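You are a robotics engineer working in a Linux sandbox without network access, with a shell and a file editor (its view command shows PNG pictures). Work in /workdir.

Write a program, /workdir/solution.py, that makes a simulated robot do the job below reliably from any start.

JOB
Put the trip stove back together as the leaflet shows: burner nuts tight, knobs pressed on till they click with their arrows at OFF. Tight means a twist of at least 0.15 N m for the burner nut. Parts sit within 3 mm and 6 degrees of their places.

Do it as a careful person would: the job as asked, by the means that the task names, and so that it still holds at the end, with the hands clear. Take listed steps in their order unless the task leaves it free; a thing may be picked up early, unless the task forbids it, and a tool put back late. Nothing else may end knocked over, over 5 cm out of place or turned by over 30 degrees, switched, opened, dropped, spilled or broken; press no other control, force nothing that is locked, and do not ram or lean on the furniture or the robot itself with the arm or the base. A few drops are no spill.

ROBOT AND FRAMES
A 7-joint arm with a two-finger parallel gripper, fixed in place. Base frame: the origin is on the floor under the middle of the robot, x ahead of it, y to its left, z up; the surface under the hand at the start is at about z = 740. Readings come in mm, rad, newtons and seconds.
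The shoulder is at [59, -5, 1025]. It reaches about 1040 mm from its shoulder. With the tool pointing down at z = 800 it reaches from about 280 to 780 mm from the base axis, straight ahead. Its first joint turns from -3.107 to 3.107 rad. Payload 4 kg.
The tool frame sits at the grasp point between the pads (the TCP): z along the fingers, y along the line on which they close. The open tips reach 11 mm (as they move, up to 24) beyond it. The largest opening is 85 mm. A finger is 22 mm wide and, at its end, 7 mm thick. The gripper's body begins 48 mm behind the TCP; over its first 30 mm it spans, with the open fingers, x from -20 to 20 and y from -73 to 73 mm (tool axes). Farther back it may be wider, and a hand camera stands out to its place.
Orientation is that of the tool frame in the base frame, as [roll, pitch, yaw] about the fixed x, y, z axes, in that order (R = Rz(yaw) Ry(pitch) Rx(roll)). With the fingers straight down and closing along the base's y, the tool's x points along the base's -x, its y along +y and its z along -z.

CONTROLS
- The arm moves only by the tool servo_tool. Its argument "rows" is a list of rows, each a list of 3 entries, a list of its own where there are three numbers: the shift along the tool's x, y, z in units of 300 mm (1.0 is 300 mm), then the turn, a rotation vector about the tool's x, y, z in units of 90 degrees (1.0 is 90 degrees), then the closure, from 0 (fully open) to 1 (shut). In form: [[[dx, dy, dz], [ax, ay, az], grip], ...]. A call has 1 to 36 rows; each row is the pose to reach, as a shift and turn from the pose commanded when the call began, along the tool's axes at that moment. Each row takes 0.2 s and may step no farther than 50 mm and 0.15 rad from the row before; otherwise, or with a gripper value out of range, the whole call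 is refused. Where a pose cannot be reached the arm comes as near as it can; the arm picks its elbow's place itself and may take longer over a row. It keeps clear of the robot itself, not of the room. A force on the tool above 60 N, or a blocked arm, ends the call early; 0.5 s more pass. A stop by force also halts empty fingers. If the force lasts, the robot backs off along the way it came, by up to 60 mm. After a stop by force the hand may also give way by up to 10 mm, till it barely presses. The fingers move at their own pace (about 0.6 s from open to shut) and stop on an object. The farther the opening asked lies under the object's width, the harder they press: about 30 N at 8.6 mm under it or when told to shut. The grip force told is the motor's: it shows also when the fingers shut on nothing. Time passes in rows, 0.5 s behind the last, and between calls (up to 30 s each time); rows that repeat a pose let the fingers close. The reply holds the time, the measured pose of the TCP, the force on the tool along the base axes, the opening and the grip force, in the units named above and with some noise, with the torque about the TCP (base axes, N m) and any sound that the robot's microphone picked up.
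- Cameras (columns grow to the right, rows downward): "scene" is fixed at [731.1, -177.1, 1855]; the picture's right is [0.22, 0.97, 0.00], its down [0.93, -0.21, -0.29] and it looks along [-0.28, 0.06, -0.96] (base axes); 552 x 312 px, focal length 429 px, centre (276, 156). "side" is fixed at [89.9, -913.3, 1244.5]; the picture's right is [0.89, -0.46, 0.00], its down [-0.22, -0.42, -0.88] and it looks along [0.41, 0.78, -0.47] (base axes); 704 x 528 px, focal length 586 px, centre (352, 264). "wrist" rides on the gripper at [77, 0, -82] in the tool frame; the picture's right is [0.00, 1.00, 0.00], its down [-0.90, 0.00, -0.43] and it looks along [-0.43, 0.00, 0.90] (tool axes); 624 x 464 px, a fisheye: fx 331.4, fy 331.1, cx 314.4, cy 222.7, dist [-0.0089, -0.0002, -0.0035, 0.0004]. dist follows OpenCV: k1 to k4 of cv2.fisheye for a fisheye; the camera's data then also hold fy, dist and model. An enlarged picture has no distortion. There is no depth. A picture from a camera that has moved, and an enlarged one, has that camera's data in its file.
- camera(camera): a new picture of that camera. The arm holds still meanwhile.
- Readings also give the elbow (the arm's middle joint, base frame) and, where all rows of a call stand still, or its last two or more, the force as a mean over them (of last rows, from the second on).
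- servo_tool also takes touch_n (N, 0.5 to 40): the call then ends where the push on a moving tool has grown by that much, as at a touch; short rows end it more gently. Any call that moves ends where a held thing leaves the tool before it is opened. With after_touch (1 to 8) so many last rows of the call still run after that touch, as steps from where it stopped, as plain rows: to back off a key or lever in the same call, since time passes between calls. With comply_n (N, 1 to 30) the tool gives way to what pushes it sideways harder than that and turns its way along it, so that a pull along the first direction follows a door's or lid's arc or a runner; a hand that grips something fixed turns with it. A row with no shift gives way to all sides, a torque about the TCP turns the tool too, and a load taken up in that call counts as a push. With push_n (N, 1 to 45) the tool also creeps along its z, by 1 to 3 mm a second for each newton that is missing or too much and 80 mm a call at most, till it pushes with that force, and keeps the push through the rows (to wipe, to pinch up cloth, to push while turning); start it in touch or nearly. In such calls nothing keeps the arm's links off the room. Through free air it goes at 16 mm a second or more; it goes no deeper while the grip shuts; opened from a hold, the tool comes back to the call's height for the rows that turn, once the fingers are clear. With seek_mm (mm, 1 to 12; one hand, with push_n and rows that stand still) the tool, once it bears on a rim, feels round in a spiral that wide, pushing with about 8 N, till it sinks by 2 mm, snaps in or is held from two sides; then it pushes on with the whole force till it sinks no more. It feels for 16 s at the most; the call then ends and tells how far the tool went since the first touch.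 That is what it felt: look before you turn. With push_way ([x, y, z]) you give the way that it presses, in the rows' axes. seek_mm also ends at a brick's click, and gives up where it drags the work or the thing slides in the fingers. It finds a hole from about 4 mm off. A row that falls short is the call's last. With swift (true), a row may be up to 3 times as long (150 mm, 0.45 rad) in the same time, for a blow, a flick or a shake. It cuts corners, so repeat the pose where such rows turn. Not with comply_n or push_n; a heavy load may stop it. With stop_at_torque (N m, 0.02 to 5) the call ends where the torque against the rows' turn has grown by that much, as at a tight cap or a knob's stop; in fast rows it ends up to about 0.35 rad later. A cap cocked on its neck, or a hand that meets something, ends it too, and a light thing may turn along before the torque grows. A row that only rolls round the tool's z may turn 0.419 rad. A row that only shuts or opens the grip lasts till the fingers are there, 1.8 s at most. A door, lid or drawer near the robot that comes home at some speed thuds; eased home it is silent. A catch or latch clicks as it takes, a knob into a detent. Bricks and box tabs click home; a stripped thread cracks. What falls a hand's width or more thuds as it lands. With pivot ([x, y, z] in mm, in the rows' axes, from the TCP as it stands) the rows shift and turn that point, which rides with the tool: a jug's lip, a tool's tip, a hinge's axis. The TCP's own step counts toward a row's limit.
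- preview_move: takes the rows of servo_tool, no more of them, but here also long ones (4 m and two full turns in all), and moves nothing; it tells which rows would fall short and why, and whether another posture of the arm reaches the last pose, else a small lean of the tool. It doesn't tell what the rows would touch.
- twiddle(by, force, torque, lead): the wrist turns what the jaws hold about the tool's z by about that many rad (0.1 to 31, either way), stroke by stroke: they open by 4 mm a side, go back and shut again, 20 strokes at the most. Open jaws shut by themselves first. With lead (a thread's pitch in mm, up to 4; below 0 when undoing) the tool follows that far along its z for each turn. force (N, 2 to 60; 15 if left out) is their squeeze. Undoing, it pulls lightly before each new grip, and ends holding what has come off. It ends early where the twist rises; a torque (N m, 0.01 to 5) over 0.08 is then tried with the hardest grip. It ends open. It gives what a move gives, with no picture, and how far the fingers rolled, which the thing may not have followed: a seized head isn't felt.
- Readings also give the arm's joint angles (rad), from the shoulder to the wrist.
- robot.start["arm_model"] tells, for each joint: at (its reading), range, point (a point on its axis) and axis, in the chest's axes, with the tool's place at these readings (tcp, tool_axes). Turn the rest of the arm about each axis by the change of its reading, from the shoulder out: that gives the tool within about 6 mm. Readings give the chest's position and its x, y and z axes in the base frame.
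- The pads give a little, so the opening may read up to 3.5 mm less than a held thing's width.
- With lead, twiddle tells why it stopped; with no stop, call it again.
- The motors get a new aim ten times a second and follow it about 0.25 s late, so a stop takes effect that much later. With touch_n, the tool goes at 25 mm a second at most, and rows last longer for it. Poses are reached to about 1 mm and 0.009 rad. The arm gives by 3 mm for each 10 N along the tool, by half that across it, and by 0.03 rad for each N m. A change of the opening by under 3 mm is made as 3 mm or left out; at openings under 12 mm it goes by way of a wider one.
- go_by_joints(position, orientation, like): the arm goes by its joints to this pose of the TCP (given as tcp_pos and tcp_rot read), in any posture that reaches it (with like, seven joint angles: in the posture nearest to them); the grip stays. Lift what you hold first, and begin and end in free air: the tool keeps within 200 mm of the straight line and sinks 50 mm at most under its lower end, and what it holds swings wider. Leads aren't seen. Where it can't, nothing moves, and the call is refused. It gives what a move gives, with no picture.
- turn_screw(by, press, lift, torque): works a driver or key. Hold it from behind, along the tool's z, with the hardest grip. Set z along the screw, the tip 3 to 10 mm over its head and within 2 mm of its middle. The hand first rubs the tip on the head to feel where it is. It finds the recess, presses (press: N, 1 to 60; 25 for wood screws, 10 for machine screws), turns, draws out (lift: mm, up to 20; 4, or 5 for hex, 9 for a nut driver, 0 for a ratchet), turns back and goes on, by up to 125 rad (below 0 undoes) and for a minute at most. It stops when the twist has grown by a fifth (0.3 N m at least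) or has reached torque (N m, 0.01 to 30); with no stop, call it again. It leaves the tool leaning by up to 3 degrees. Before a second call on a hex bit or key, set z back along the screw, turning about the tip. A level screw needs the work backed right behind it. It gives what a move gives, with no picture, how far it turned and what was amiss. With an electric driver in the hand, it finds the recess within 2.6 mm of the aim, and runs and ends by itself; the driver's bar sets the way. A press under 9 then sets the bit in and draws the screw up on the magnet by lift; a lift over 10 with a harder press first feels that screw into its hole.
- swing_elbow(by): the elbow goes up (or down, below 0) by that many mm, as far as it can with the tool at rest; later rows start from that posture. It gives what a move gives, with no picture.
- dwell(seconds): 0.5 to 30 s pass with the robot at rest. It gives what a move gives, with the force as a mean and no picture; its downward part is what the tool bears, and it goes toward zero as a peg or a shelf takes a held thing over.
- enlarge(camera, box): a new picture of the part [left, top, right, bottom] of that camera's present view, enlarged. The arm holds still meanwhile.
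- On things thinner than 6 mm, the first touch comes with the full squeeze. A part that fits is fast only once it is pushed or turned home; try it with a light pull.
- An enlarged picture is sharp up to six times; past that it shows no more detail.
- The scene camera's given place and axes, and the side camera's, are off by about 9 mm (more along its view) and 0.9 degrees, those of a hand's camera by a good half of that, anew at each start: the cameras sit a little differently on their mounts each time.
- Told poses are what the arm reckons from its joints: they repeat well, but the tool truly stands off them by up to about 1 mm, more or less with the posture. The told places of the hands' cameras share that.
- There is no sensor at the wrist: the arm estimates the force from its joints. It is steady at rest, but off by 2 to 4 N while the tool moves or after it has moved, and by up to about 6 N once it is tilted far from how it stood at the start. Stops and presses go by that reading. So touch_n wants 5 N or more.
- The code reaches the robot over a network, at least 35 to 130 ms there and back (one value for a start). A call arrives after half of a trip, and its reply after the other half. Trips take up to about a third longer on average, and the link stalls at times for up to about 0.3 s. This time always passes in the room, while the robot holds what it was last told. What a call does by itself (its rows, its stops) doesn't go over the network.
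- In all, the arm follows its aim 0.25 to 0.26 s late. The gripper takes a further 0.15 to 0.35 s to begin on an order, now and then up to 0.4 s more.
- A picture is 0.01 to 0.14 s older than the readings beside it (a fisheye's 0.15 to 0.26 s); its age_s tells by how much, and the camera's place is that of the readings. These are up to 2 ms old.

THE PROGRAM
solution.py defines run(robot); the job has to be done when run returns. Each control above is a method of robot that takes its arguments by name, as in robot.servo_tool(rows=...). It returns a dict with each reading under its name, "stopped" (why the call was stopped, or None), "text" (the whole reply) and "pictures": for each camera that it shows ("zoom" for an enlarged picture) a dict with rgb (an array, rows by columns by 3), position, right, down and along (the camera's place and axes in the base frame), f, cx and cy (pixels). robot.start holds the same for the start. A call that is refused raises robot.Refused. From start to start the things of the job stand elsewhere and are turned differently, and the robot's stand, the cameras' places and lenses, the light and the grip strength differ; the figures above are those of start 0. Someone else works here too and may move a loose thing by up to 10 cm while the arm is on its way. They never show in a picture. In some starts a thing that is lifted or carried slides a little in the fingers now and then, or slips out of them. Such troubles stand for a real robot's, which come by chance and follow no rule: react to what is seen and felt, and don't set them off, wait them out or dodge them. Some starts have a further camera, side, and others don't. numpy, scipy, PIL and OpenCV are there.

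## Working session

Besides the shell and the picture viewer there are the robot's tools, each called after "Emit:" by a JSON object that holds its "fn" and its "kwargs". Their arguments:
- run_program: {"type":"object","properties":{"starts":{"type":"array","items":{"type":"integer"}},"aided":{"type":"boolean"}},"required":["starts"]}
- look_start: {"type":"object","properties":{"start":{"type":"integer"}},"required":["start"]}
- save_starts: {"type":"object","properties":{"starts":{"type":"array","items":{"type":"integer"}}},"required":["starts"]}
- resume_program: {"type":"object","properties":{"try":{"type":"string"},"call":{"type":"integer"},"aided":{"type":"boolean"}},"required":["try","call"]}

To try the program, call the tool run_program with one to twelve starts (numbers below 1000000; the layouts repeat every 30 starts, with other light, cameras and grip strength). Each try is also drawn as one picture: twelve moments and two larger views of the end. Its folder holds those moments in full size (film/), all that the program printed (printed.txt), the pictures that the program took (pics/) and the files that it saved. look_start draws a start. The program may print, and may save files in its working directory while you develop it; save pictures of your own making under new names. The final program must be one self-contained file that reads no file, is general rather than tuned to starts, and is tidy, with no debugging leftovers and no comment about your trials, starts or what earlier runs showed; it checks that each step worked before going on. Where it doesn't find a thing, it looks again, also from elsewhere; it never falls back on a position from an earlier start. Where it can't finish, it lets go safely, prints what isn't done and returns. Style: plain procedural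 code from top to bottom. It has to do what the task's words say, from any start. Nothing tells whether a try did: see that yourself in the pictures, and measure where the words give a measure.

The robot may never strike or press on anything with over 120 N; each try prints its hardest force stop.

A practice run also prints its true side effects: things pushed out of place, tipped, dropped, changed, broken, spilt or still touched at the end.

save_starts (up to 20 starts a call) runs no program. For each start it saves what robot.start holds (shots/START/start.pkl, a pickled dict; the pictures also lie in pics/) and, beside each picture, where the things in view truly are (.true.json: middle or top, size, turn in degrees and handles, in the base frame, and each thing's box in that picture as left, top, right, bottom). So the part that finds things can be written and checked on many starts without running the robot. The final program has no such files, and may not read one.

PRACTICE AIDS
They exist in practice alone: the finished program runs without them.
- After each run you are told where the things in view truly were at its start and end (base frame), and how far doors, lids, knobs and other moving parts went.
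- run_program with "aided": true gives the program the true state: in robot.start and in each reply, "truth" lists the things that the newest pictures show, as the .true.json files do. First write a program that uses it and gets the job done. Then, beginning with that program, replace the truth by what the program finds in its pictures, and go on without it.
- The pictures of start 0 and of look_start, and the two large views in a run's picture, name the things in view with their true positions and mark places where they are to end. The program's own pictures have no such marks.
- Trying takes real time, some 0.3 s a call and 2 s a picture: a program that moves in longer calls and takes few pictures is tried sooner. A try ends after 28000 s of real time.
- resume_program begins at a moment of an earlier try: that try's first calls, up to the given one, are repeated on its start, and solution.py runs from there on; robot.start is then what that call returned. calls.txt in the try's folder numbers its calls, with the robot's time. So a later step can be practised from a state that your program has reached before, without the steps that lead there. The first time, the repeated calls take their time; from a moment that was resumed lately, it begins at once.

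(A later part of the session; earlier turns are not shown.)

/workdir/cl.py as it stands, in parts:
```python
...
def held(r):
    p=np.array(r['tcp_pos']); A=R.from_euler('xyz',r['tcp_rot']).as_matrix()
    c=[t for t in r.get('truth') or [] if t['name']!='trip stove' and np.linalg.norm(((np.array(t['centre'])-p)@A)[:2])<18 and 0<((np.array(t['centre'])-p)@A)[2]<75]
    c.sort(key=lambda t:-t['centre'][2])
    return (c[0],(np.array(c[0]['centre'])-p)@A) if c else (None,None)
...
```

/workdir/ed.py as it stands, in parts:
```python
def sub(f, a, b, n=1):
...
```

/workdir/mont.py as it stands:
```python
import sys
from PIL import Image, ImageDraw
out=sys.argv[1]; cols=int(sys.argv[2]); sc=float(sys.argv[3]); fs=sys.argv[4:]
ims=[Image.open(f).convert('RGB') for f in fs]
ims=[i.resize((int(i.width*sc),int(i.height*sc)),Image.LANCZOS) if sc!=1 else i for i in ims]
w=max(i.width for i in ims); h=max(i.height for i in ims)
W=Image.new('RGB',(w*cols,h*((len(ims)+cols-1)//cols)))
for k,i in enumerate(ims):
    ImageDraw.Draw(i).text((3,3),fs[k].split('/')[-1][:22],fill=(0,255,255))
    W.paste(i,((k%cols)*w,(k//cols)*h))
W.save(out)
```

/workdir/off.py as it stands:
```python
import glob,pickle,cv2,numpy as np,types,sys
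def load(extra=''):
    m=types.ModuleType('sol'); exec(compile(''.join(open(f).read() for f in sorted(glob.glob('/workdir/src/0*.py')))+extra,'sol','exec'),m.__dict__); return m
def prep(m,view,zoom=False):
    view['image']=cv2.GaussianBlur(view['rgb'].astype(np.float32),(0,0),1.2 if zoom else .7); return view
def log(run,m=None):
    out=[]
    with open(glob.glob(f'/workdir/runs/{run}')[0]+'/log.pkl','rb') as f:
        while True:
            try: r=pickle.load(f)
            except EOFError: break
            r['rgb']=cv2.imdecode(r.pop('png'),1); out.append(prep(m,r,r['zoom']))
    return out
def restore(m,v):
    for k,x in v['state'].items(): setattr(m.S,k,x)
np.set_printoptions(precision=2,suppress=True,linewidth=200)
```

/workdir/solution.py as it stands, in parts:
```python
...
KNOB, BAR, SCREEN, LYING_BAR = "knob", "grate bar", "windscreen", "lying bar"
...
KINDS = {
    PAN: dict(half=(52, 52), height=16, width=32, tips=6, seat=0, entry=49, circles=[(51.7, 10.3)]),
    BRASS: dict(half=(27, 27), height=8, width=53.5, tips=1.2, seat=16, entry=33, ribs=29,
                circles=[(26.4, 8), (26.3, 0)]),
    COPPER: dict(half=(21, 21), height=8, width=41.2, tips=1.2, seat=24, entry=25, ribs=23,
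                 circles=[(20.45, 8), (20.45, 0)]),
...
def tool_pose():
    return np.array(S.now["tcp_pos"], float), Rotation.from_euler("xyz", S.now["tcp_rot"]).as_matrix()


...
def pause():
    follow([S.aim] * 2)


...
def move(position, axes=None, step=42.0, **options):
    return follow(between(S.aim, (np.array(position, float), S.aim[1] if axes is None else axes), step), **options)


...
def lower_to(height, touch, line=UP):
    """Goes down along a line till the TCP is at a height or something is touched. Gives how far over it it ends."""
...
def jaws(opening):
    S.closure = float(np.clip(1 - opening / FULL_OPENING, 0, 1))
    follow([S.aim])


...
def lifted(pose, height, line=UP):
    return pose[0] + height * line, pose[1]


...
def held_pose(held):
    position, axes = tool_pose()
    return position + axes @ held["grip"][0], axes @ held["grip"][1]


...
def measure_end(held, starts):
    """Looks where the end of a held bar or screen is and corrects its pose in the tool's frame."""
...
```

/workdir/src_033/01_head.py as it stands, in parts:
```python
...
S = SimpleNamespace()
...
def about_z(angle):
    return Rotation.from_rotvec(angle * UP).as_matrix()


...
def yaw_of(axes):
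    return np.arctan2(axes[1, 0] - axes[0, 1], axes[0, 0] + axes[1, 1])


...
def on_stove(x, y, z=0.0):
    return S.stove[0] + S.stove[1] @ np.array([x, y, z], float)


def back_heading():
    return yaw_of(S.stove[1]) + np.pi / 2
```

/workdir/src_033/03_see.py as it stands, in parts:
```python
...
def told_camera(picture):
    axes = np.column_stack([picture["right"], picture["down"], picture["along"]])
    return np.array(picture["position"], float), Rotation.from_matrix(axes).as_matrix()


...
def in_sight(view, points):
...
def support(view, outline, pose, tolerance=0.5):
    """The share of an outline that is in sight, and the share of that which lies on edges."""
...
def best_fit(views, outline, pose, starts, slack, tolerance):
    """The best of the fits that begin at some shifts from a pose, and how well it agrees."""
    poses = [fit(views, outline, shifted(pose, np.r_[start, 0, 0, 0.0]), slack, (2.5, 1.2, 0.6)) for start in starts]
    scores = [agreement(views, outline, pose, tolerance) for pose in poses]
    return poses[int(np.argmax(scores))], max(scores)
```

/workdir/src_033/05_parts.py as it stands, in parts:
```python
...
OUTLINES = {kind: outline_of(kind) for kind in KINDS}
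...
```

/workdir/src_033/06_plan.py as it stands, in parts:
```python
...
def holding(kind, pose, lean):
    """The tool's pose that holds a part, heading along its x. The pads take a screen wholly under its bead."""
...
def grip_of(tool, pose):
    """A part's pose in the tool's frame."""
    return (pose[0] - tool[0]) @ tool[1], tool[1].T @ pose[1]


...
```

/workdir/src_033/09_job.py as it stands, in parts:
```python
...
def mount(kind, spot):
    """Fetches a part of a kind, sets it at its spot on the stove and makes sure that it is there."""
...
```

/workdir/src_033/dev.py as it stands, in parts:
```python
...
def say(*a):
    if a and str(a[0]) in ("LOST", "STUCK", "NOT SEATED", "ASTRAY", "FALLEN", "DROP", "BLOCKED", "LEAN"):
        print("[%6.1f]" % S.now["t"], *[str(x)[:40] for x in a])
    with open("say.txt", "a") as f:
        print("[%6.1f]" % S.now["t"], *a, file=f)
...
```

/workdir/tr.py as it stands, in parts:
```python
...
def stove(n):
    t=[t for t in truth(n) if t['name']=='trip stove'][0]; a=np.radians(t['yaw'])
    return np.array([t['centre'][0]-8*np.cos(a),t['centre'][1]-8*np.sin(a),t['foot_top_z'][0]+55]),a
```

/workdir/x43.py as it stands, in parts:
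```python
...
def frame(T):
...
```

```bash
cd /workdir; ls runs/034_start1043/pics | head -12 | tr '\n' ' '; ls shots | tr '\n' ' ' | cut -c1-400; cat > x56.py <<'E'
import off,numpy as np,cv2,json,pickle,types,glob
from scipy.spatial.transform import Rotation
m=off.load('\ndef say(*a): print(*a)\n')
L=off.log('035_start1043',m)
off.restore(m,L[-1])
d='runs/034_start1043/pics/'
def V(n,op=85):
    v=json.load(open(d+n+'.json')); v['rgb']=cv2.imread(d+n+'.png')[...,::-1].copy()
    v['camera']=m.told_camera(v); ax=v['camera'][1]@m.S.mount[1].T
    v['tool']=v['camera'][0]-ax@m.S.mount[0],ax; v['opening']=op
    return off.prep(m,v,'zoom' in n)
print(m.S.stove[0],m.S.fix)
for n in ['521_zoom','536_zoom','548_zoom','551_zoom','583_zoom','600_zoom','602_zoom','616_zoom','618_zoom']:
    v=V(n,3); p,a=m.grip_of(m.S.stove,v['tool'])
    print(n,p,'yaw %.1f'%np.degrees(m.yaw_of(a@m.FLIP)),'z axis',a[:,2],'x axis',a[:,0], v['rgb'].shape, round(v['f']),v['cx'],v['cy'])
for v in L:
    if v['tag']=='measure_end' and v['t']>1080:
        p,a=m.grip_of(m.S.stove,v['tool']); print(v['t'],p,a[:,2],a[:,0], v['state']['held']['grip'][0])
E
python3 x56.py; d=runs/034_start1043/pics; python3 mont.py v/a.png 2 1 $d/548_zoom.png $d/551_zoom.png $d/564_zoom.png $d/566_zoom.png
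```

```text
000_scene.json 000_scene.png 000_side.json 000_side.png 000_wrist.json 000_wrist.png 005_wrist.json 005_wrist.png 007_wrist.json 007_wrist.png 010_wrist.json 010_wrist.png 0 1 10 1034 11 12 13 14 15 16 17 18 19 2 20 21 22 23 24 25 26 27 28 29 3 4 5 6 7 8 9 
[447.83 402.54 794.37] [-0.45  3.66  5.34 -0.    0.01  0.  ]
521_zoom [-97.92 113.58 161.7 ] yaw 180.0 z axis [ 0.  0. -1.] x axis [-1.  0. -0.] (624, 624, 3) 540 311.6 486.7
536_zoom [365.54  56.07 102.31] yaw -179.9 z axis [ 0.04  0.   -1.  ] x axis [-1.   -0.   -0.04] (624, 624, 3) 276 314.9 289.5
548_zoom [  0.09 -13.98  83.32] yaw 89.7 z axis [ 0.   -0.04 -1.  ] x axis [ 0.    1.   -0.04] (624, 624, 3) 493 310.4 454.2
551_zoom [101.31 112.52 162.58] yaw 179.6 z axis [ 0.04  0.   -1.  ] x axis [-1.    0.01 -0.04] (624, 624, 3) 509 310.3 466.1
583_zoom [ 91.47 113.33 160.27] yaw 0.0 z axis [ 0.24  0.   -0.97] x axis [ 0.97 -0.    0.24] (624, 624, 3) 792 316.4 663.8
600_zoom [ -0.19 -20.33  81.09] yaw 89.8 z axis [ 0.    0.24 -0.97] x axis [0.   0.97 0.24] (624, 624, 3) 785 316.4 658.5
602_zoom [ 92.08 112.93 159.67] yaw 0.1 z axis [ 0.24  0.   -0.97] x axis [0.97 0.   0.24] (624, 624, 3) 785 316.4 658.5
616_zoom [ -0.59 -20.89  81.4 ] yaw 89.7 z axis [ 0.    0.24 -0.97] x axis [0.01 0.97 0.24] (624, 624, 3) 792 316.4 663.8
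618_zoom [ 96.4  112.9  161.49] yaw 0.1 z axis [ 0.24  0.   -0.97] x axis [0.97 0.   0.24] (624, 624, 3) 778 316.4 653.7
1102.6 [-200.46   11.39  164.13] [ 0. -0. -1.] [ 0.01  1.   -0.  ] [ 1.3   0.   85.13]
1138.9 [-97.34 113.47 162.73] [-0. -0. -1.] [-1.    0.01  0.  ] [ 0.16  0.   84.14]
1184.2 [ -0.13 -12.78  83.23] [-0.   -0.08 -1.  ] [ 0.01  1.   -0.08] [ 5.47  0.   83.06]
1189.8 [ 98.18 112.91 162.03] [ 0.08 -0.   -1.  ] [-1.    0.01 -0.08] [ 6.44  0.   83.06]
1226.4 [200.12   4.13 160.93] [-0.    0.24 -0.97] [0.   0.97 0.24] [-12.73   0.    81.3 ]
```

View /workdir/v/a.png

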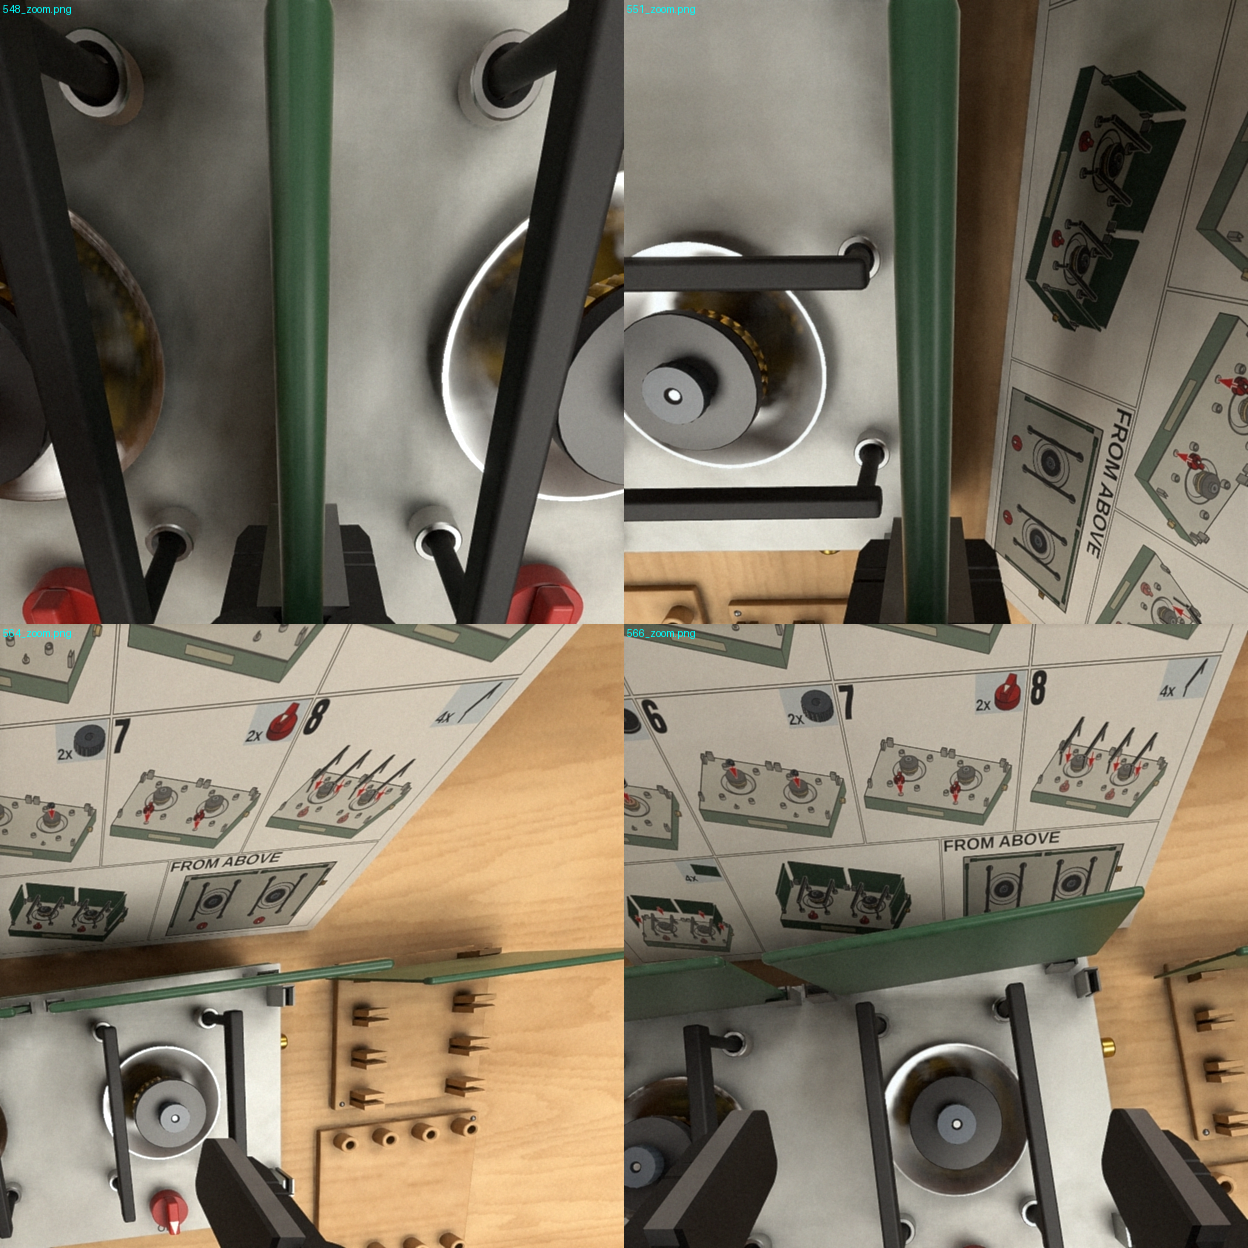

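```bash
cd /workdir; cat >> x56.py <<'E'
v=V('548_zoom',3); K=m.SCREEN
known=m.on_stove(0,-15+1.0),m.about_z(m.back_heading())
known=(m.holding(K,known,0.04),known); tool=v['tool']
g=m.grip_of(known[0],known[1]); known=tool[0]+tool[1]@g[0],tool[1]@g[1]
o=m.OUTLINES[K]; end=o[o[:,0]>72]
for x in (0,-4,4,-8,8):
    p,s=m.best_fit([v],end,known,[(x,0,0)],(2,1,0,0,0,0),0.4)
    print(x,m.grip_of(known,p)[0],'%.2f'%s,m.support(v,end,p,.4),m.in_sight(v,p[0]+end[:,:3]@p[1].T)[-9:].sum())
E
python3 x56.py | tail -5
```

```text
0 [ 0.    0.74 -0.  ] 1.00 (np.float64(0.5714285714285714), np.float64(1.0)) 0
-4 [-2.76  0.72  0.  ] 0.62 (np.float64(1.0), np.float64(0.6190476190476191)) 9
4 [ 4.    0.74 -0.  ] 1.00 (np.float64(0.47619047619047616), np.float64(1.0)) 0
-8 [-6.9   0.68 -0.  ] 0.62 (np.float64(1.0), np.float64(0.6190476190476191)) 9
8 [8. 0. 0.] 0.00 (0.0, 0.0) 0
```

```bash
cd /workdir; cat > e42.py <<'E'
from ed import sub
sub('08_', '''    """Looks where the end of a held bar or screen is and corrects its pose in the tool's frame."""
''','''    """Looks where the end of a held bar or screen is and, if it is in sight, corrects its pose in the tool's frame."""
''')
sub('08_', '''    pose, score = best_fit([view], end, known, [(x, 0, 0) for x in starts], (2, 1, 0, 0, 0, 0), 0.4)
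    say("end", kind, grip_of(known, pose)[0], "%.2f" % score)
    if score > 0.6:
        held["grip"][0][0] = grip_of(view["tool"], pose)[0][0]
''','''    fits = [best_fit([view], end, known, [(x, 0, 0)], (2, 1, 0, 0, 0, 0), 0.4) for x in starts]
    pose, score = max(((pose, score * (support(view, end, pose)[0] > 0.9)) for pose, score in fits), key=lambda f: f[1])
    say("end", kind, grip_of(known, pose)[0], "%.2f" % score)
    if score > 0.7:
        held["grip"][0][0] = grip_of(view["tool"], pose)[0][0]
''')
sub('08_', '''    and takes out a slide."""''','''    and takes out a slide. A screen is first taken ahead of its middle, where the camera sees its end."""''')
sub('08_', '''    jaws(KINDS[kind]["width"] + 6)
    lower_to(holding(kind, spot, -held["pitch"])[0][2], 7)
    jaws(0)
    pause()
    old = held["grip"][0].copy()
    held["grip"][0][2] += (held_pose(held)[0][2] - spot[0][2]) / np.cos(held["pitch"])
    measure_end(held, (0, -4, 4, -8, 8))
    say("stood gap %.1f" % gap, old, held["grip"][0], S.now["grip_width"])
''','''    for ahead in (12, 0) if kind == SCREEN else (0,):
        stood = np.array([*held_pose(held)[0][:2], spot[0][2]]), about_z(heading)
        pick = lifted(holding(kind, stood, -held["pitch"]), ahead, stood[1][:, 0])
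        jaws(KINDS[kind]["width"] + 6)
        move([*pick[0][:2], S.aim[0][2]], step=6)
        lower_to(pick[0][2], 7)
        jaws(0)
        pause()
        old = held["grip"][0].copy()
        held["grip"][0][::2] = grip_of(tool_pose(), stood)[0][::2]
        measure_end(held, (0, -4, 4, -8, 8))
        say("stood gap %.1f" % gap, old, held["grip"][0], S.now["grip_width"])
''')
sub('08_','BAR: 9, SCREEN: 15}.get(kind, 5)','BAR: 9}.get(kind, 5)')
E
python3 e42.py; cat > src/t11.py <<'E'
def dev_steps(s):
    return s[16:20] + s[12:14]
_n = [0]
def dev_force(kind, attempt):
    if attempt == 0:
        e = [4, -4, 0, 7, 3, -3][_n[0] % 6]
        _n[0] += 1
        S.held["grip"][0][0] += e
        say("INJECT", e)
    return attempt == 0
E
sed -i 's/return s\[16:20\] + s\[12:14\]/return s[12:14] + s[16:20]/; s/\[4, -4, 0, 7, 3, -3\]/[3, -3, 4, -4, 0, 7]/' src/t11.py
cat src/0*.py src/dev.py src/t11.py > solution.py; for r in runs/0[23]*_start*; do [ -f $r/say.txt ] && grep -H -E "end grate" $r/say.txt; done | awk '{print $NF}' | sort | uniq -c | sort -k2 | awk '{printf "%s:%s ", $2,$1}'
```

```text
0.38:1 0.58:1 0.71:6 0.76:3 0.86:6 0.90:2 0.95:8 1.00:169 
```

Emit:
{"fn": "run_program", "kwargs": {"starts": [1043,1002,6,12,13,1007], "aided": true}}

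```text
start 1043: the program ran to its end; ended at 379 s after 258 calls; force stops 0; side effects: none; picture: runs/036_start1043/film.png
truly, at the start (base frame, mm): trip stove middle [454.0, 397.0, 792.0], turned -45.0 degrees; drip pan middle [93.0, 493.0, 748.0], turned -54.0 degrees; brass flame ring middle [199.0, 815.0, 744.0], turned 83.0 degrees; copper simmer ring middle [126.0, 679.0, 744.0], turned -129.0 degrees; copper simmer ring middle [198.0, 647.0, 744.0], turned 118.0 degrees; black burner plate middle [350.0, 240.0, 744.0], turned -25.0 degrees; brass flame ring middle [20.0, 578.0, 744.0], turned -114.0 degrees; black burner plate middle [424.0, 144.0, 744.0], turned 116.0 degrees; drip pan middle [362.0, 748.0, 748.0], turned -134.0 degrees; iron grate bar middle [560.0, 91.0, 779.0], turned -45.0 degrees; iron grate bar middle [590.0, 61.0, 779.0], turned -45.0 degrees; green windscreen middle [722.0, 157.0, 802.0], turned -45.0 degrees; green windscreen middle [689.0, 124.0, 802.0], turned -45.0 degrees; iron grate bar middle [619.0, 31.0, 779.0], turned -45.0 degrees; iron grate bar middle [649.0, 2.0, 779.0], turned -45.0 degrees; green windscreen middle [778.0, 213.0, 802.0], turned -45.0 degrees
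truly, at the end (base frame, mm): trip stove middle [454.0, 397.0, 792.0], turned -45.0 degrees; drip pan middle [93.0, 493.0, 748.0], turned -54.0 degrees; brass flame ring middle [199.0, 815.0, 744.0], turned 83.0 degrees; copper simmer ring middle [126.0, 679.0, 744.0], turned -129.0 degrees; copper simmer ring middle [198.0, 647.0, 744.0], turned 118.0 degrees; black burner plate middle [350.0, 240.0, 744.0], turned -25.0 degrees; brass flame ring middle [20.0, 578.0, 744.0], turned -114.0 degrees; black burner plate middle [424.0, 144.0, 744.0], turned 116.0 degrees; drip pan middle [362.0, 748.0, 748.0], turned -134.0 degrees; iron grate bar middle [423.0, 448.0, 826.0], turned -45.0 degrees; iron grate bar middle [494.0, 377.0, 826.0], turned -45.0 degrees; green windscreen middle [460.0, 551.0, 849.0], turned -45.0 degrees; green windscreen middle [314.0, 552.0, 849.0], turned 45.0 degrees; iron grate bar middle [619.0, 31.0, 779.0], turned -45.0 degrees; iron grate bar middle [649.0, 2.0, 779.0], turned -45.0 degrees; green windscreen middle [597.0, 267.0, 849.0], turned 45.0 degrees
[ 367.8] LEAN 0 0.5 [-3.142, 0.0, 0.785]
[ 371.3] LEAN 0 1.2 [-3.139, 0.0, -0.782]
[ 373.3] LEAN 0 1.2 [-3.139, 0.0, -0.782]
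[ 376.8] LEAN 0 0.5 [3.14, -0.007, 0.783]
The stove is put together.

start 1002: the program ran to its end; ended at 416 s after 290 calls; force stops 0; side effects: none; picture: runs/036_start1002/film.png
truly, at the start (base frame, mm): trip stove middle [517.0, 286.0, 792.0], turned -40.0 degrees; drip pan middle [154.0, 361.0, 748.0], turned -45.0 degrees; brass flame ring middle [111.0, 623.0, 744.0], turned 57.0 degrees; copper simmer ring middle [-5.0, 508.0, 744.0], turned 92.0 degrees; copper simmer ring middle [431.0, 675.0, 744.0], turned -69.0 degrees; black burner plate middle [445.0, 64.0, 744.0], turned 36.0 degrees; brass flame ring middle [87.0, 468.0, 744.0], turned 44.0 degrees; black burner plate middle [500.0, -18.0, 744.0], turned -7.0 degrees; drip pan middle [240.0, 476.0, 748.0], turned 20.0 degrees; iron grate bar middle [595.0, -15.0, 779.0], turned -45.0 degrees; iron grate bar middle [625.0, -45.0, 779.0], turned -45.0 degrees; green windscreen middle [757.0, 51.0, 802.0], turned -45.0 degrees; green windscreen middle [725.0, 18.0, 802.0], turned -45.0 degrees; iron grate bar middle [655.0, -75.0, 779.0], turned -45.0 degrees; iron grate bar middle [685.0, -104.0, 779.0], turned -45.0 degrees; green windscreen middle [814.0, 107.0, 802.0], turned -45.0 degrees
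truly, at the end (base frame, mm): trip stove middle [517.0, 286.0, 792.0], turned -40.0 degrees; drip pan middle [154.0, 361.0, 748.0], turned -45.0 degrees; brass flame ring middle [111.0, 623.0, 744.0], turned 57.0 degrees; copper simmer ring middle [-5.0, 508.0, 744.0], turned 92.0 degrees; copper simmer ring middle [431.0, 675.0, 744.0], turned -69.0 degrees; black burner plate middle [445.0, 64.0, 744.0], turned 36.0 degrees; brass flame ring middle [87.0, 468.0, 744.0], turned 44.0 degrees; black burner plate middle [500.0, -18.0, 744.0], turned -7.0 degrees; drip pan middle [240.0, 476.0, 748.0], turned 20.0 degrees; iron grate bar middle [483.0, 335.0, 826.0], turned -40.0 degrees; iron grate bar middle [559.0, 270.0, 826.0], turned -40.0 degrees; green windscreen middle [509.0, 440.0, 849.0], turned -40.0 degrees; green windscreen middle [364.0, 429.0, 849.0], turned -130.0 degrees; iron grate bar middle [655.0, -75.0, 779.0], turned -45.0 degrees; iron grate bar middle [685.0, -104.0, 779.0], turned -45.0 degrees; green windscreen middle [670.0, 170.0, 849.0], turned 50.0 degrees
[ 358.1] LEAN 0 5.0 [-3.14, 0.0, 0.867]
[ 369.3] LEAN 1 -0.8 [-3.138, 0.0, 0.866]
[ 372.8] LEAN 0 -4.5 [-3.141, 0.002, -0.703]
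[ 384.9] LEAN 1 0.0 [-3.14, 0.003, -0.701]
[ 387.0] LEAN 0 -3.0 [3.142, 0.004, -0.705]
[ 399.0] LEAN 1 -0.2 [-3.14, 0.005, -0.703]
[ 402.5] LEAN 0 -5.8 [-3.14, -0.002, 0.864]
[ 413.7] LEAN 1 1.0 [-3.14, 0.0, 0.864]
The stove is put together.

start 6: the program ran to its end; ended at 468 s after 333 calls; force stops 0; side effects: none; picture: runs/036_start6/film.png
truly, at the start (base frame, mm): trip stove middle [527.0, -65.0, 792.0], turned -91.0 degrees; drip pan middle [330.0, 260.0, 748.0], turned -103.0 degrees; brass flame ring middle [627.0, 424.0, 744.0], turned -106.0 degrees; copper simmer ring middle [476.0, 365.0, 744.0], turned 101.0 degrees; copper simmer ring middle [633.0, 223.0, 744.0], turned -172.0 degrees; black burner plate middle [341.0, -48.0, 744.0], turned -81.0 degrees; brass flame ring middle [348.0, 376.0, 744.0], turned 106.0 degrees; black burner plate middle [317.0, -215.0, 744.0], turned 72.0 degrees; drip pan middle [473.0, 249.0, 748.0], turned -90.0 degrees; iron grate bar middle [360.0, -332.0, 779.0], turned -90.0 degrees; iron grate bar middle [360.0, -374.0, 779.0], turned -90.0 degrees; green windscreen middle [521.0, -400.0, 802.0], turned -90.0 degrees; green windscreen middle [475.0, -400.0, 802.0], turned -90.0 degrees; iron grate bar middle [360.0, -416.0, 779.0], turned -90.0 degrees; iron grate bar middle [360.0, -458.0, 779.0], turned -90.0 degrees; green windscreen middle [601.0, -400.0, 802.0], turned -90.0 degrees
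truly, at the end (base frame, mm): trip stove middle [527.0, -65.0, 792.0], turned -91.0 degrees; drip pan middle [330.0, 260.0, 748.0], turned -103.0 degrees; brass flame ring middle [627.0, 424.0, 744.0], turned -106.0 degrees; copper simmer ring middle [476.0, 365.0, 744.0], turned 101.0 degrees; copper simmer ring middle [633.0, 223.0, 744.0], turned -172.0 degrees; black burner plate middle [341.0, -48.0, 744.0], turned -81.0 degrees; brass flame ring middle [348.0, 376.0, 744.0], turned 106.0 degrees; black burner plate middle [317.0, -215.0, 744.0], turned 72.0 degrees; drip pan middle [473.0, 249.0, 748.0], turned -90.0 degrees; iron grate bar middle [543.0, -8.0, 826.0], turned -91.0 degrees; iron grate bar middle [541.0, -108.0, 826.0], turned -91.0 degrees; green windscreen middle [641.0, 39.0, 849.0], turned -91.0 degrees; green windscreen middle [541.0, 143.0, 849.0], turned -1.0 degrees; iron grate bar middle [360.0, -416.0, 779.0], turned -90.0 degrees; iron grate bar middle [360.0, -458.0, 779.0], turned -90.0 degrees; green windscreen middle [535.0, -258.0, 849.0], turned -1.0 degrees
[  75.5] LOST grate bar None
A grate bar has left the hand.
[ 387.7] LEAN 0 6.0 [3.14, 0.002, -0.019]
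[ 399.0] LEAN 1 4.0 [3.138, 0.002, -0.019]
[ 413.7] LEAN 2 -3.8 [3.138, 0.002, -0.019]
[ 425.1] LEAN 3 5.2 [3.141, 0.0, -0.019]
[ 436.2] LEAN 4 -0.8 [3.141, 0.0, -0.019]
[ 439.7] LEAN 0 -2.5 [-3.141, 0.0, -1.588]
[ 449.6] LEAN 1 0.8 [-3.138, 0.0, -1.59]
[ 451.8] LEAN 0 -0.8 [3.14, 0.0, -1.59]
[ 455.3] LEAN 0 -4.5 [3.141, 0.003, -0.014]
[ 465.3] LEAN 1 0.0 [-3.14, 0.004, -0.014]
The stove is put together.

start 12: the program ran to its end; ended at 488 s after 354 calls; force stops 0; side effects: none; picture: runs/036_start12/film.png
truly, at the start (base frame, mm): trip stove middle [517.0, 286.0, 792.0], turned -40.0 degrees; drip pan middle [154.0, 361.0, 748.0], turned -45.0 degrees; brass flame ring middle [111.0, 623.0, 744.0], turned 57.0 degrees; copper simmer ring middle [-5.0, 508.0, 744.0], turned 92.0 degrees; copper simmer ring middle [432.0, 675.0, 744.0], turned -69.0 degrees; black burner plate middle [445.0, 64.0, 744.0], turned 36.0 degrees; brass flame ring middle [88.0, 468.0, 744.0], turned 44.0 degrees; black burner plate middle [500.0, -18.0, 744.0], turned -7.0 degrees; drip pan middle [241.0, 476.0, 748.0], turned 20.0 degrees; iron grate bar middle [595.0, -16.0, 779.0], turned -45.0 degrees; iron grate bar middle [625.0, -45.0, 779.0], turned -45.0 degrees; green windscreen middle [757.0, 50.0, 802.0], turned -45.0 degrees; green windscreen middle [725.0, 18.0, 802.0], turned -45.0 degrees; iron grate bar middle [655.0, -75.0, 779.0], turned -45.0 degrees; iron grate bar middle [684.0, -105.0, 779.0], turned -45.0 degrees; green windscreen middle [814.0, 107.0, 802.0], turned -45.0 degrees
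truly, at the end (base frame, mm): trip stove middle [517.0, 286.0, 792.0], turned -40.0 degrees; drip pan middle [154.0, 361.0, 748.0], turned -45.0 degrees; brass flame ring middle [111.0, 623.0, 744.0], turned 57.0 degrees; copper simmer ring middle [-5.0, 508.0, 744.0], turned 92.0 degrees; copper simmer ring middle [432.0, 675.0, 744.0], turned -69.0 degrees; black burner plate middle [445.0, 64.0, 744.0], turned 36.0 degrees; brass flame ring middle [88.0, 468.0, 744.0], turned 44.0 degrees; black burner plate middle [500.0, -18.0, 744.0], turned -7.0 degrees; drip pan middle [241.0, 476.0, 748.0], turned 20.0 degrees; iron grate bar middle [483.0, 335.0, 826.0], turned -40.0 degrees; iron grate bar middle [559.0, 271.0, 826.0], turned -40.0 degrees; green windscreen middle [509.0, 441.0, 849.0], turned -40.0 degrees; green windscreen middle [365.0, 429.0, 849.0], turned -130.0 degrees; iron grate bar middle [655.0, -75.0, 779.0], turned -45.0 degrees; iron grate bar middle [684.0, -105.0, 779.0], turned -45.0 degrees; green windscreen middle [671.0, 170.0, 849.0], turned 50.0 degrees
[ 374.5] LEAN 0 4.8 [3.141, -0.002, 0.867]
[ 388.5] LEAN 1 -4.8 [3.142, -0.002, 0.868]
[ 402.1] LEAN 2 -0.2 [-3.14, -0.002, 0.868]
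[ 405.7] LEAN 0 5.2 [3.14, 0.003, -0.702]
[ 420.5] LEAN 1 3.8 [3.14, 0.004, -0.703]
[ 434.6] LEAN 2 -2.0 [3.14, 0.004, -0.703]
[ 436.8] LEAN 0 5.2 [3.14, 0.0, -0.705]
[ 453.9] LEAN 1 -3.0 [3.142, 0.0, -0.705]
[ 464.4] LEAN 2 5.5 [-3.141, 0.0, -0.705]
[ 481.7] LEAN 3 0.2 [3.14, 0.0, -0.705]
[ 485.3] LEAN 0 0.0 [3.138, 0.0, 0.864]
The stove is put together.

start 13: the program ran to its end; ended at 542 s after 395 calls; force stops 0; side effects: none; picture: runs/036_start13/film.png
truly, at the start (base frame, mm): trip stove middle [436.0, 32.0, 792.0], turned -92.0 degrees; drip pan middle [248.0, 363.0, 748.0], turned 45.0 degrees; brass flame ring middle [241.0, 489.0, 744.0], turned -161.0 degrees; copper simmer ring middle [468.0, 504.0, 744.0], turned -174.0 degrees; copper simmer ring middle [601.0, 473.0, 744.0], turned -67.0 degrees; black burner plate middle [239.0, 44.0, 744.0], turned -106.0 degrees; brass flame ring middle [339.0, 597.0, 744.0], turned -134.0 degrees; black burner plate middle [245.0, -85.0, 744.0], turned -36.0 degrees; drip pan middle [434.0, 401.0, 748.0], turned 178.0 degrees; iron grate bar middle [310.0, -232.0, 779.0], turned -90.0 degrees; iron grate bar middle [310.0, -274.0, 779.0], turned -90.0 degrees; green windscreen middle [471.0, -300.0, 802.0], turned -90.0 degrees; green windscreen middle [425.0, -300.0, 802.0], turned -90.0 degrees; iron grate bar middle [310.0, -316.0, 779.0], turned -90.0 degrees; iron grate bar middle [310.0, -358.0, 779.0], turned -90.0 degrees; green windscreen middle [551.0, -300.0, 802.0], turned -90.0 degrees
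truly, at the end (base frame, mm): trip stove middle [436.0, 32.0, 792.0], turned -92.0 degrees; drip pan middle [248.0, 363.0, 748.0], turned 45.0 degrees; brass flame ring middle [241.0, 489.0, 744.0], turned -161.0 degrees; copper simmer ring middle [468.0, 504.0, 744.0], turned -174.0 degrees; copper simmer ring middle [601.0, 473.0, 744.0], turned -67.0 degrees; black burner plate middle [239.0, 44.0, 744.0], turned -106.0 degrees; brass flame ring middle [339.0, 597.0, 744.0], turned -134.0 degrees; black burner plate middle [245.0, -85.0, 744.0], turned -36.0 degrees; drip pan middle [434.0, 401.0, 748.0], turned 178.0 degrees; iron grate bar middle [453.0, 89.0, 826.0], turned -92.0 degrees; iron grate bar middle [449.0, -11.0, 826.0], turned -92.0 degrees; green windscreen middle [552.0, 134.0, 849.0], turned -92.0 degrees; green windscreen middle [454.0, 239.0, 849.0], turned -2.0 degrees; iron grate bar middle [310.0, -316.0, 779.0], turned -90.0 degrees; iron grate bar middle [310.0, -358.0, 779.0], turned -90.0 degrees; green windscreen middle [440.0, -158.0, 849.0], turned -2.0 degrees
[ 391.7] LEAN 0 4.8 [-3.14, -0.002, -0.039]
[ 406.2] LEAN 1 4.5 [-3.136, 0.002, -0.038]
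[ 416.5] LEAN 2 -3.5 [-3.138, 0.002, -0.038]
[ 431.0] LEAN 3 4.5 [-3.136, 0.002, -0.038]
[ 443.6] LEAN 4 -4.0 [-3.138, 0.002, -0.038]
[ 453.8] LEAN 5 5.8 [-3.136, 0.002, -0.037]
[ 466.0] LEAN 6 -3.2 [-3.137, 0.002, -0.038]
[ 483.7] LEAN 7 5.8 [-3.135, 0.002, -0.037]
[ 488.9] LEAN 0 -4.2 [3.142, 0.004, -1.613]
[ 502.6] LEAN 1 5.2 [-3.14, 0.003, -1.613]
[ 515.4] LEAN 2 2.8 [3.138, 0.006, -1.611]
[ 533.2] LEAN 3 0.2 [3.138, 0.005, -1.611]
[ 535.4] LEAN 0 0.5 [3.136, 0.005, -1.611]
[ 539.0] LEAN 0 0.2 [-3.14, 0.002, -0.037]
All parts are on, but a windscreen may lean.

start 1007: the program ran to its end; ended at 443 s after 330 calls; force stops 0; side effects: none; picture: runs/036_start1007/film.png
truly, at the start (base frame, mm): trip stove middle [541.0, -121.0, 792.0], turned -88.0 degrees; drip pan middle [357.0, 186.0, 748.0], turned -156.0 degrees; brass flame ring middle [414.0, 313.0, 744.0], turned 178.0 degrees; copper simmer ring middle [680.0, 309.0, 744.0], turned -6.0 degrees; copper simmer ring middle [350.0, 396.0, 744.0], turned 9.0 degrees; black burner plate middle [349.0, -158.0, 744.0], turned 34.0 degrees; brass flame ring middle [442.0, 441.0, 744.0], turned 142.0 degrees; black burner plate middle [344.0, -301.0, 744.0], turned 163.0 degrees; drip pan middle [523.0, 290.0, 748.0], turned 166.0 degrees; iron grate bar middle [410.0, -382.0, 779.0], turned -90.0 degrees; iron grate bar middle [410.0, -424.0, 779.0], turned -90.0 degrees; green windscreen middle [571.0, -450.0, 802.0], turned -90.0 degrees; green windscreen middle [525.0, -450.0, 802.0], turned -90.0 degrees; iron grate bar middle [410.0, -466.0, 779.0], turned -90.0 degrees; iron grate bar middle [410.0, -508.0, 779.0], turned -90.0 degrees; green windscreen middle [651.0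, -450.0, 802.0], turned -90.0 degrees
truly, at the end (base frame, mm): trip stove middle [541.0, -121.0, 792.0], turned -88.0 degrees; drip pan middle [357.0, 186.0, 748.0], turned -156.0 degrees; brass flame ring middle [414.0, 313.0, 744.0], turned 178.0 degrees; copper simmer ring middle [680.0, 309.0, 744.0], turned -6.0 degrees; copper simmer ring middle [350.0, 396.0, 744.0], turned 9.0 degrees; black burner plate middle [349.0, -158.0, 744.0], turned 34.0 degrees; brass flame ring middle [442.0, 441.0, 744.0], turned 142.0 degrees; black burner plate middle [344.0, -301.0, 744.0], turned 163.0 degrees; drip pan middle [523.0, 290.0, 748.0], turned 166.0 degrees; iron grate bar middle [554.0, -63.0, 826.0], turned -88.0 degrees; iron grate bar middle [557.0, -163.0, 826.0], turned -88.0 degrees; green windscreen middle [650.0, -12.0, 849.0], turned -88.0 degrees; green windscreen middle [546.0, 87.0, 849.0], turned -178.0 degrees; iron grate bar middle [410.0, -466.0, 779.0], turned -90.0 degrees; iron grate bar middle [410.0, -508.0, 779.0], turned -90.0 degrees; green windscreen middle [557.0, -313.0, 849.0], turned -178.0 degrees
[ 358.7] LEAN 0 4.0 [-3.138, 0.005, 0.028]
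[ 373.3] LEAN 1 -4.2 [3.142, 0.0, 0.028]
[ 393.3] LEAN 2 5.0 [3.142, 0.0, 0.028]
[ 408.9] LEAN 3 3.8 [3.14, 0.004, 0.028]
[ 419.8] LEAN 4 -0.8 [3.14, 0.002, 0.028]
[ 423.2] LEAN 0 -4.5 [3.141, 0.002, -1.539]
[ 434.9] LEAN 1 2.2 [-3.141, 0.002, -1.538]
[ 436.9] LEAN 0 -2.0 [-3.141, 0.002, -1.538]
[ 440.4] LEAN 0 -0.2 [-3.14, 0.0, 0.031]
The stove is put together.
```

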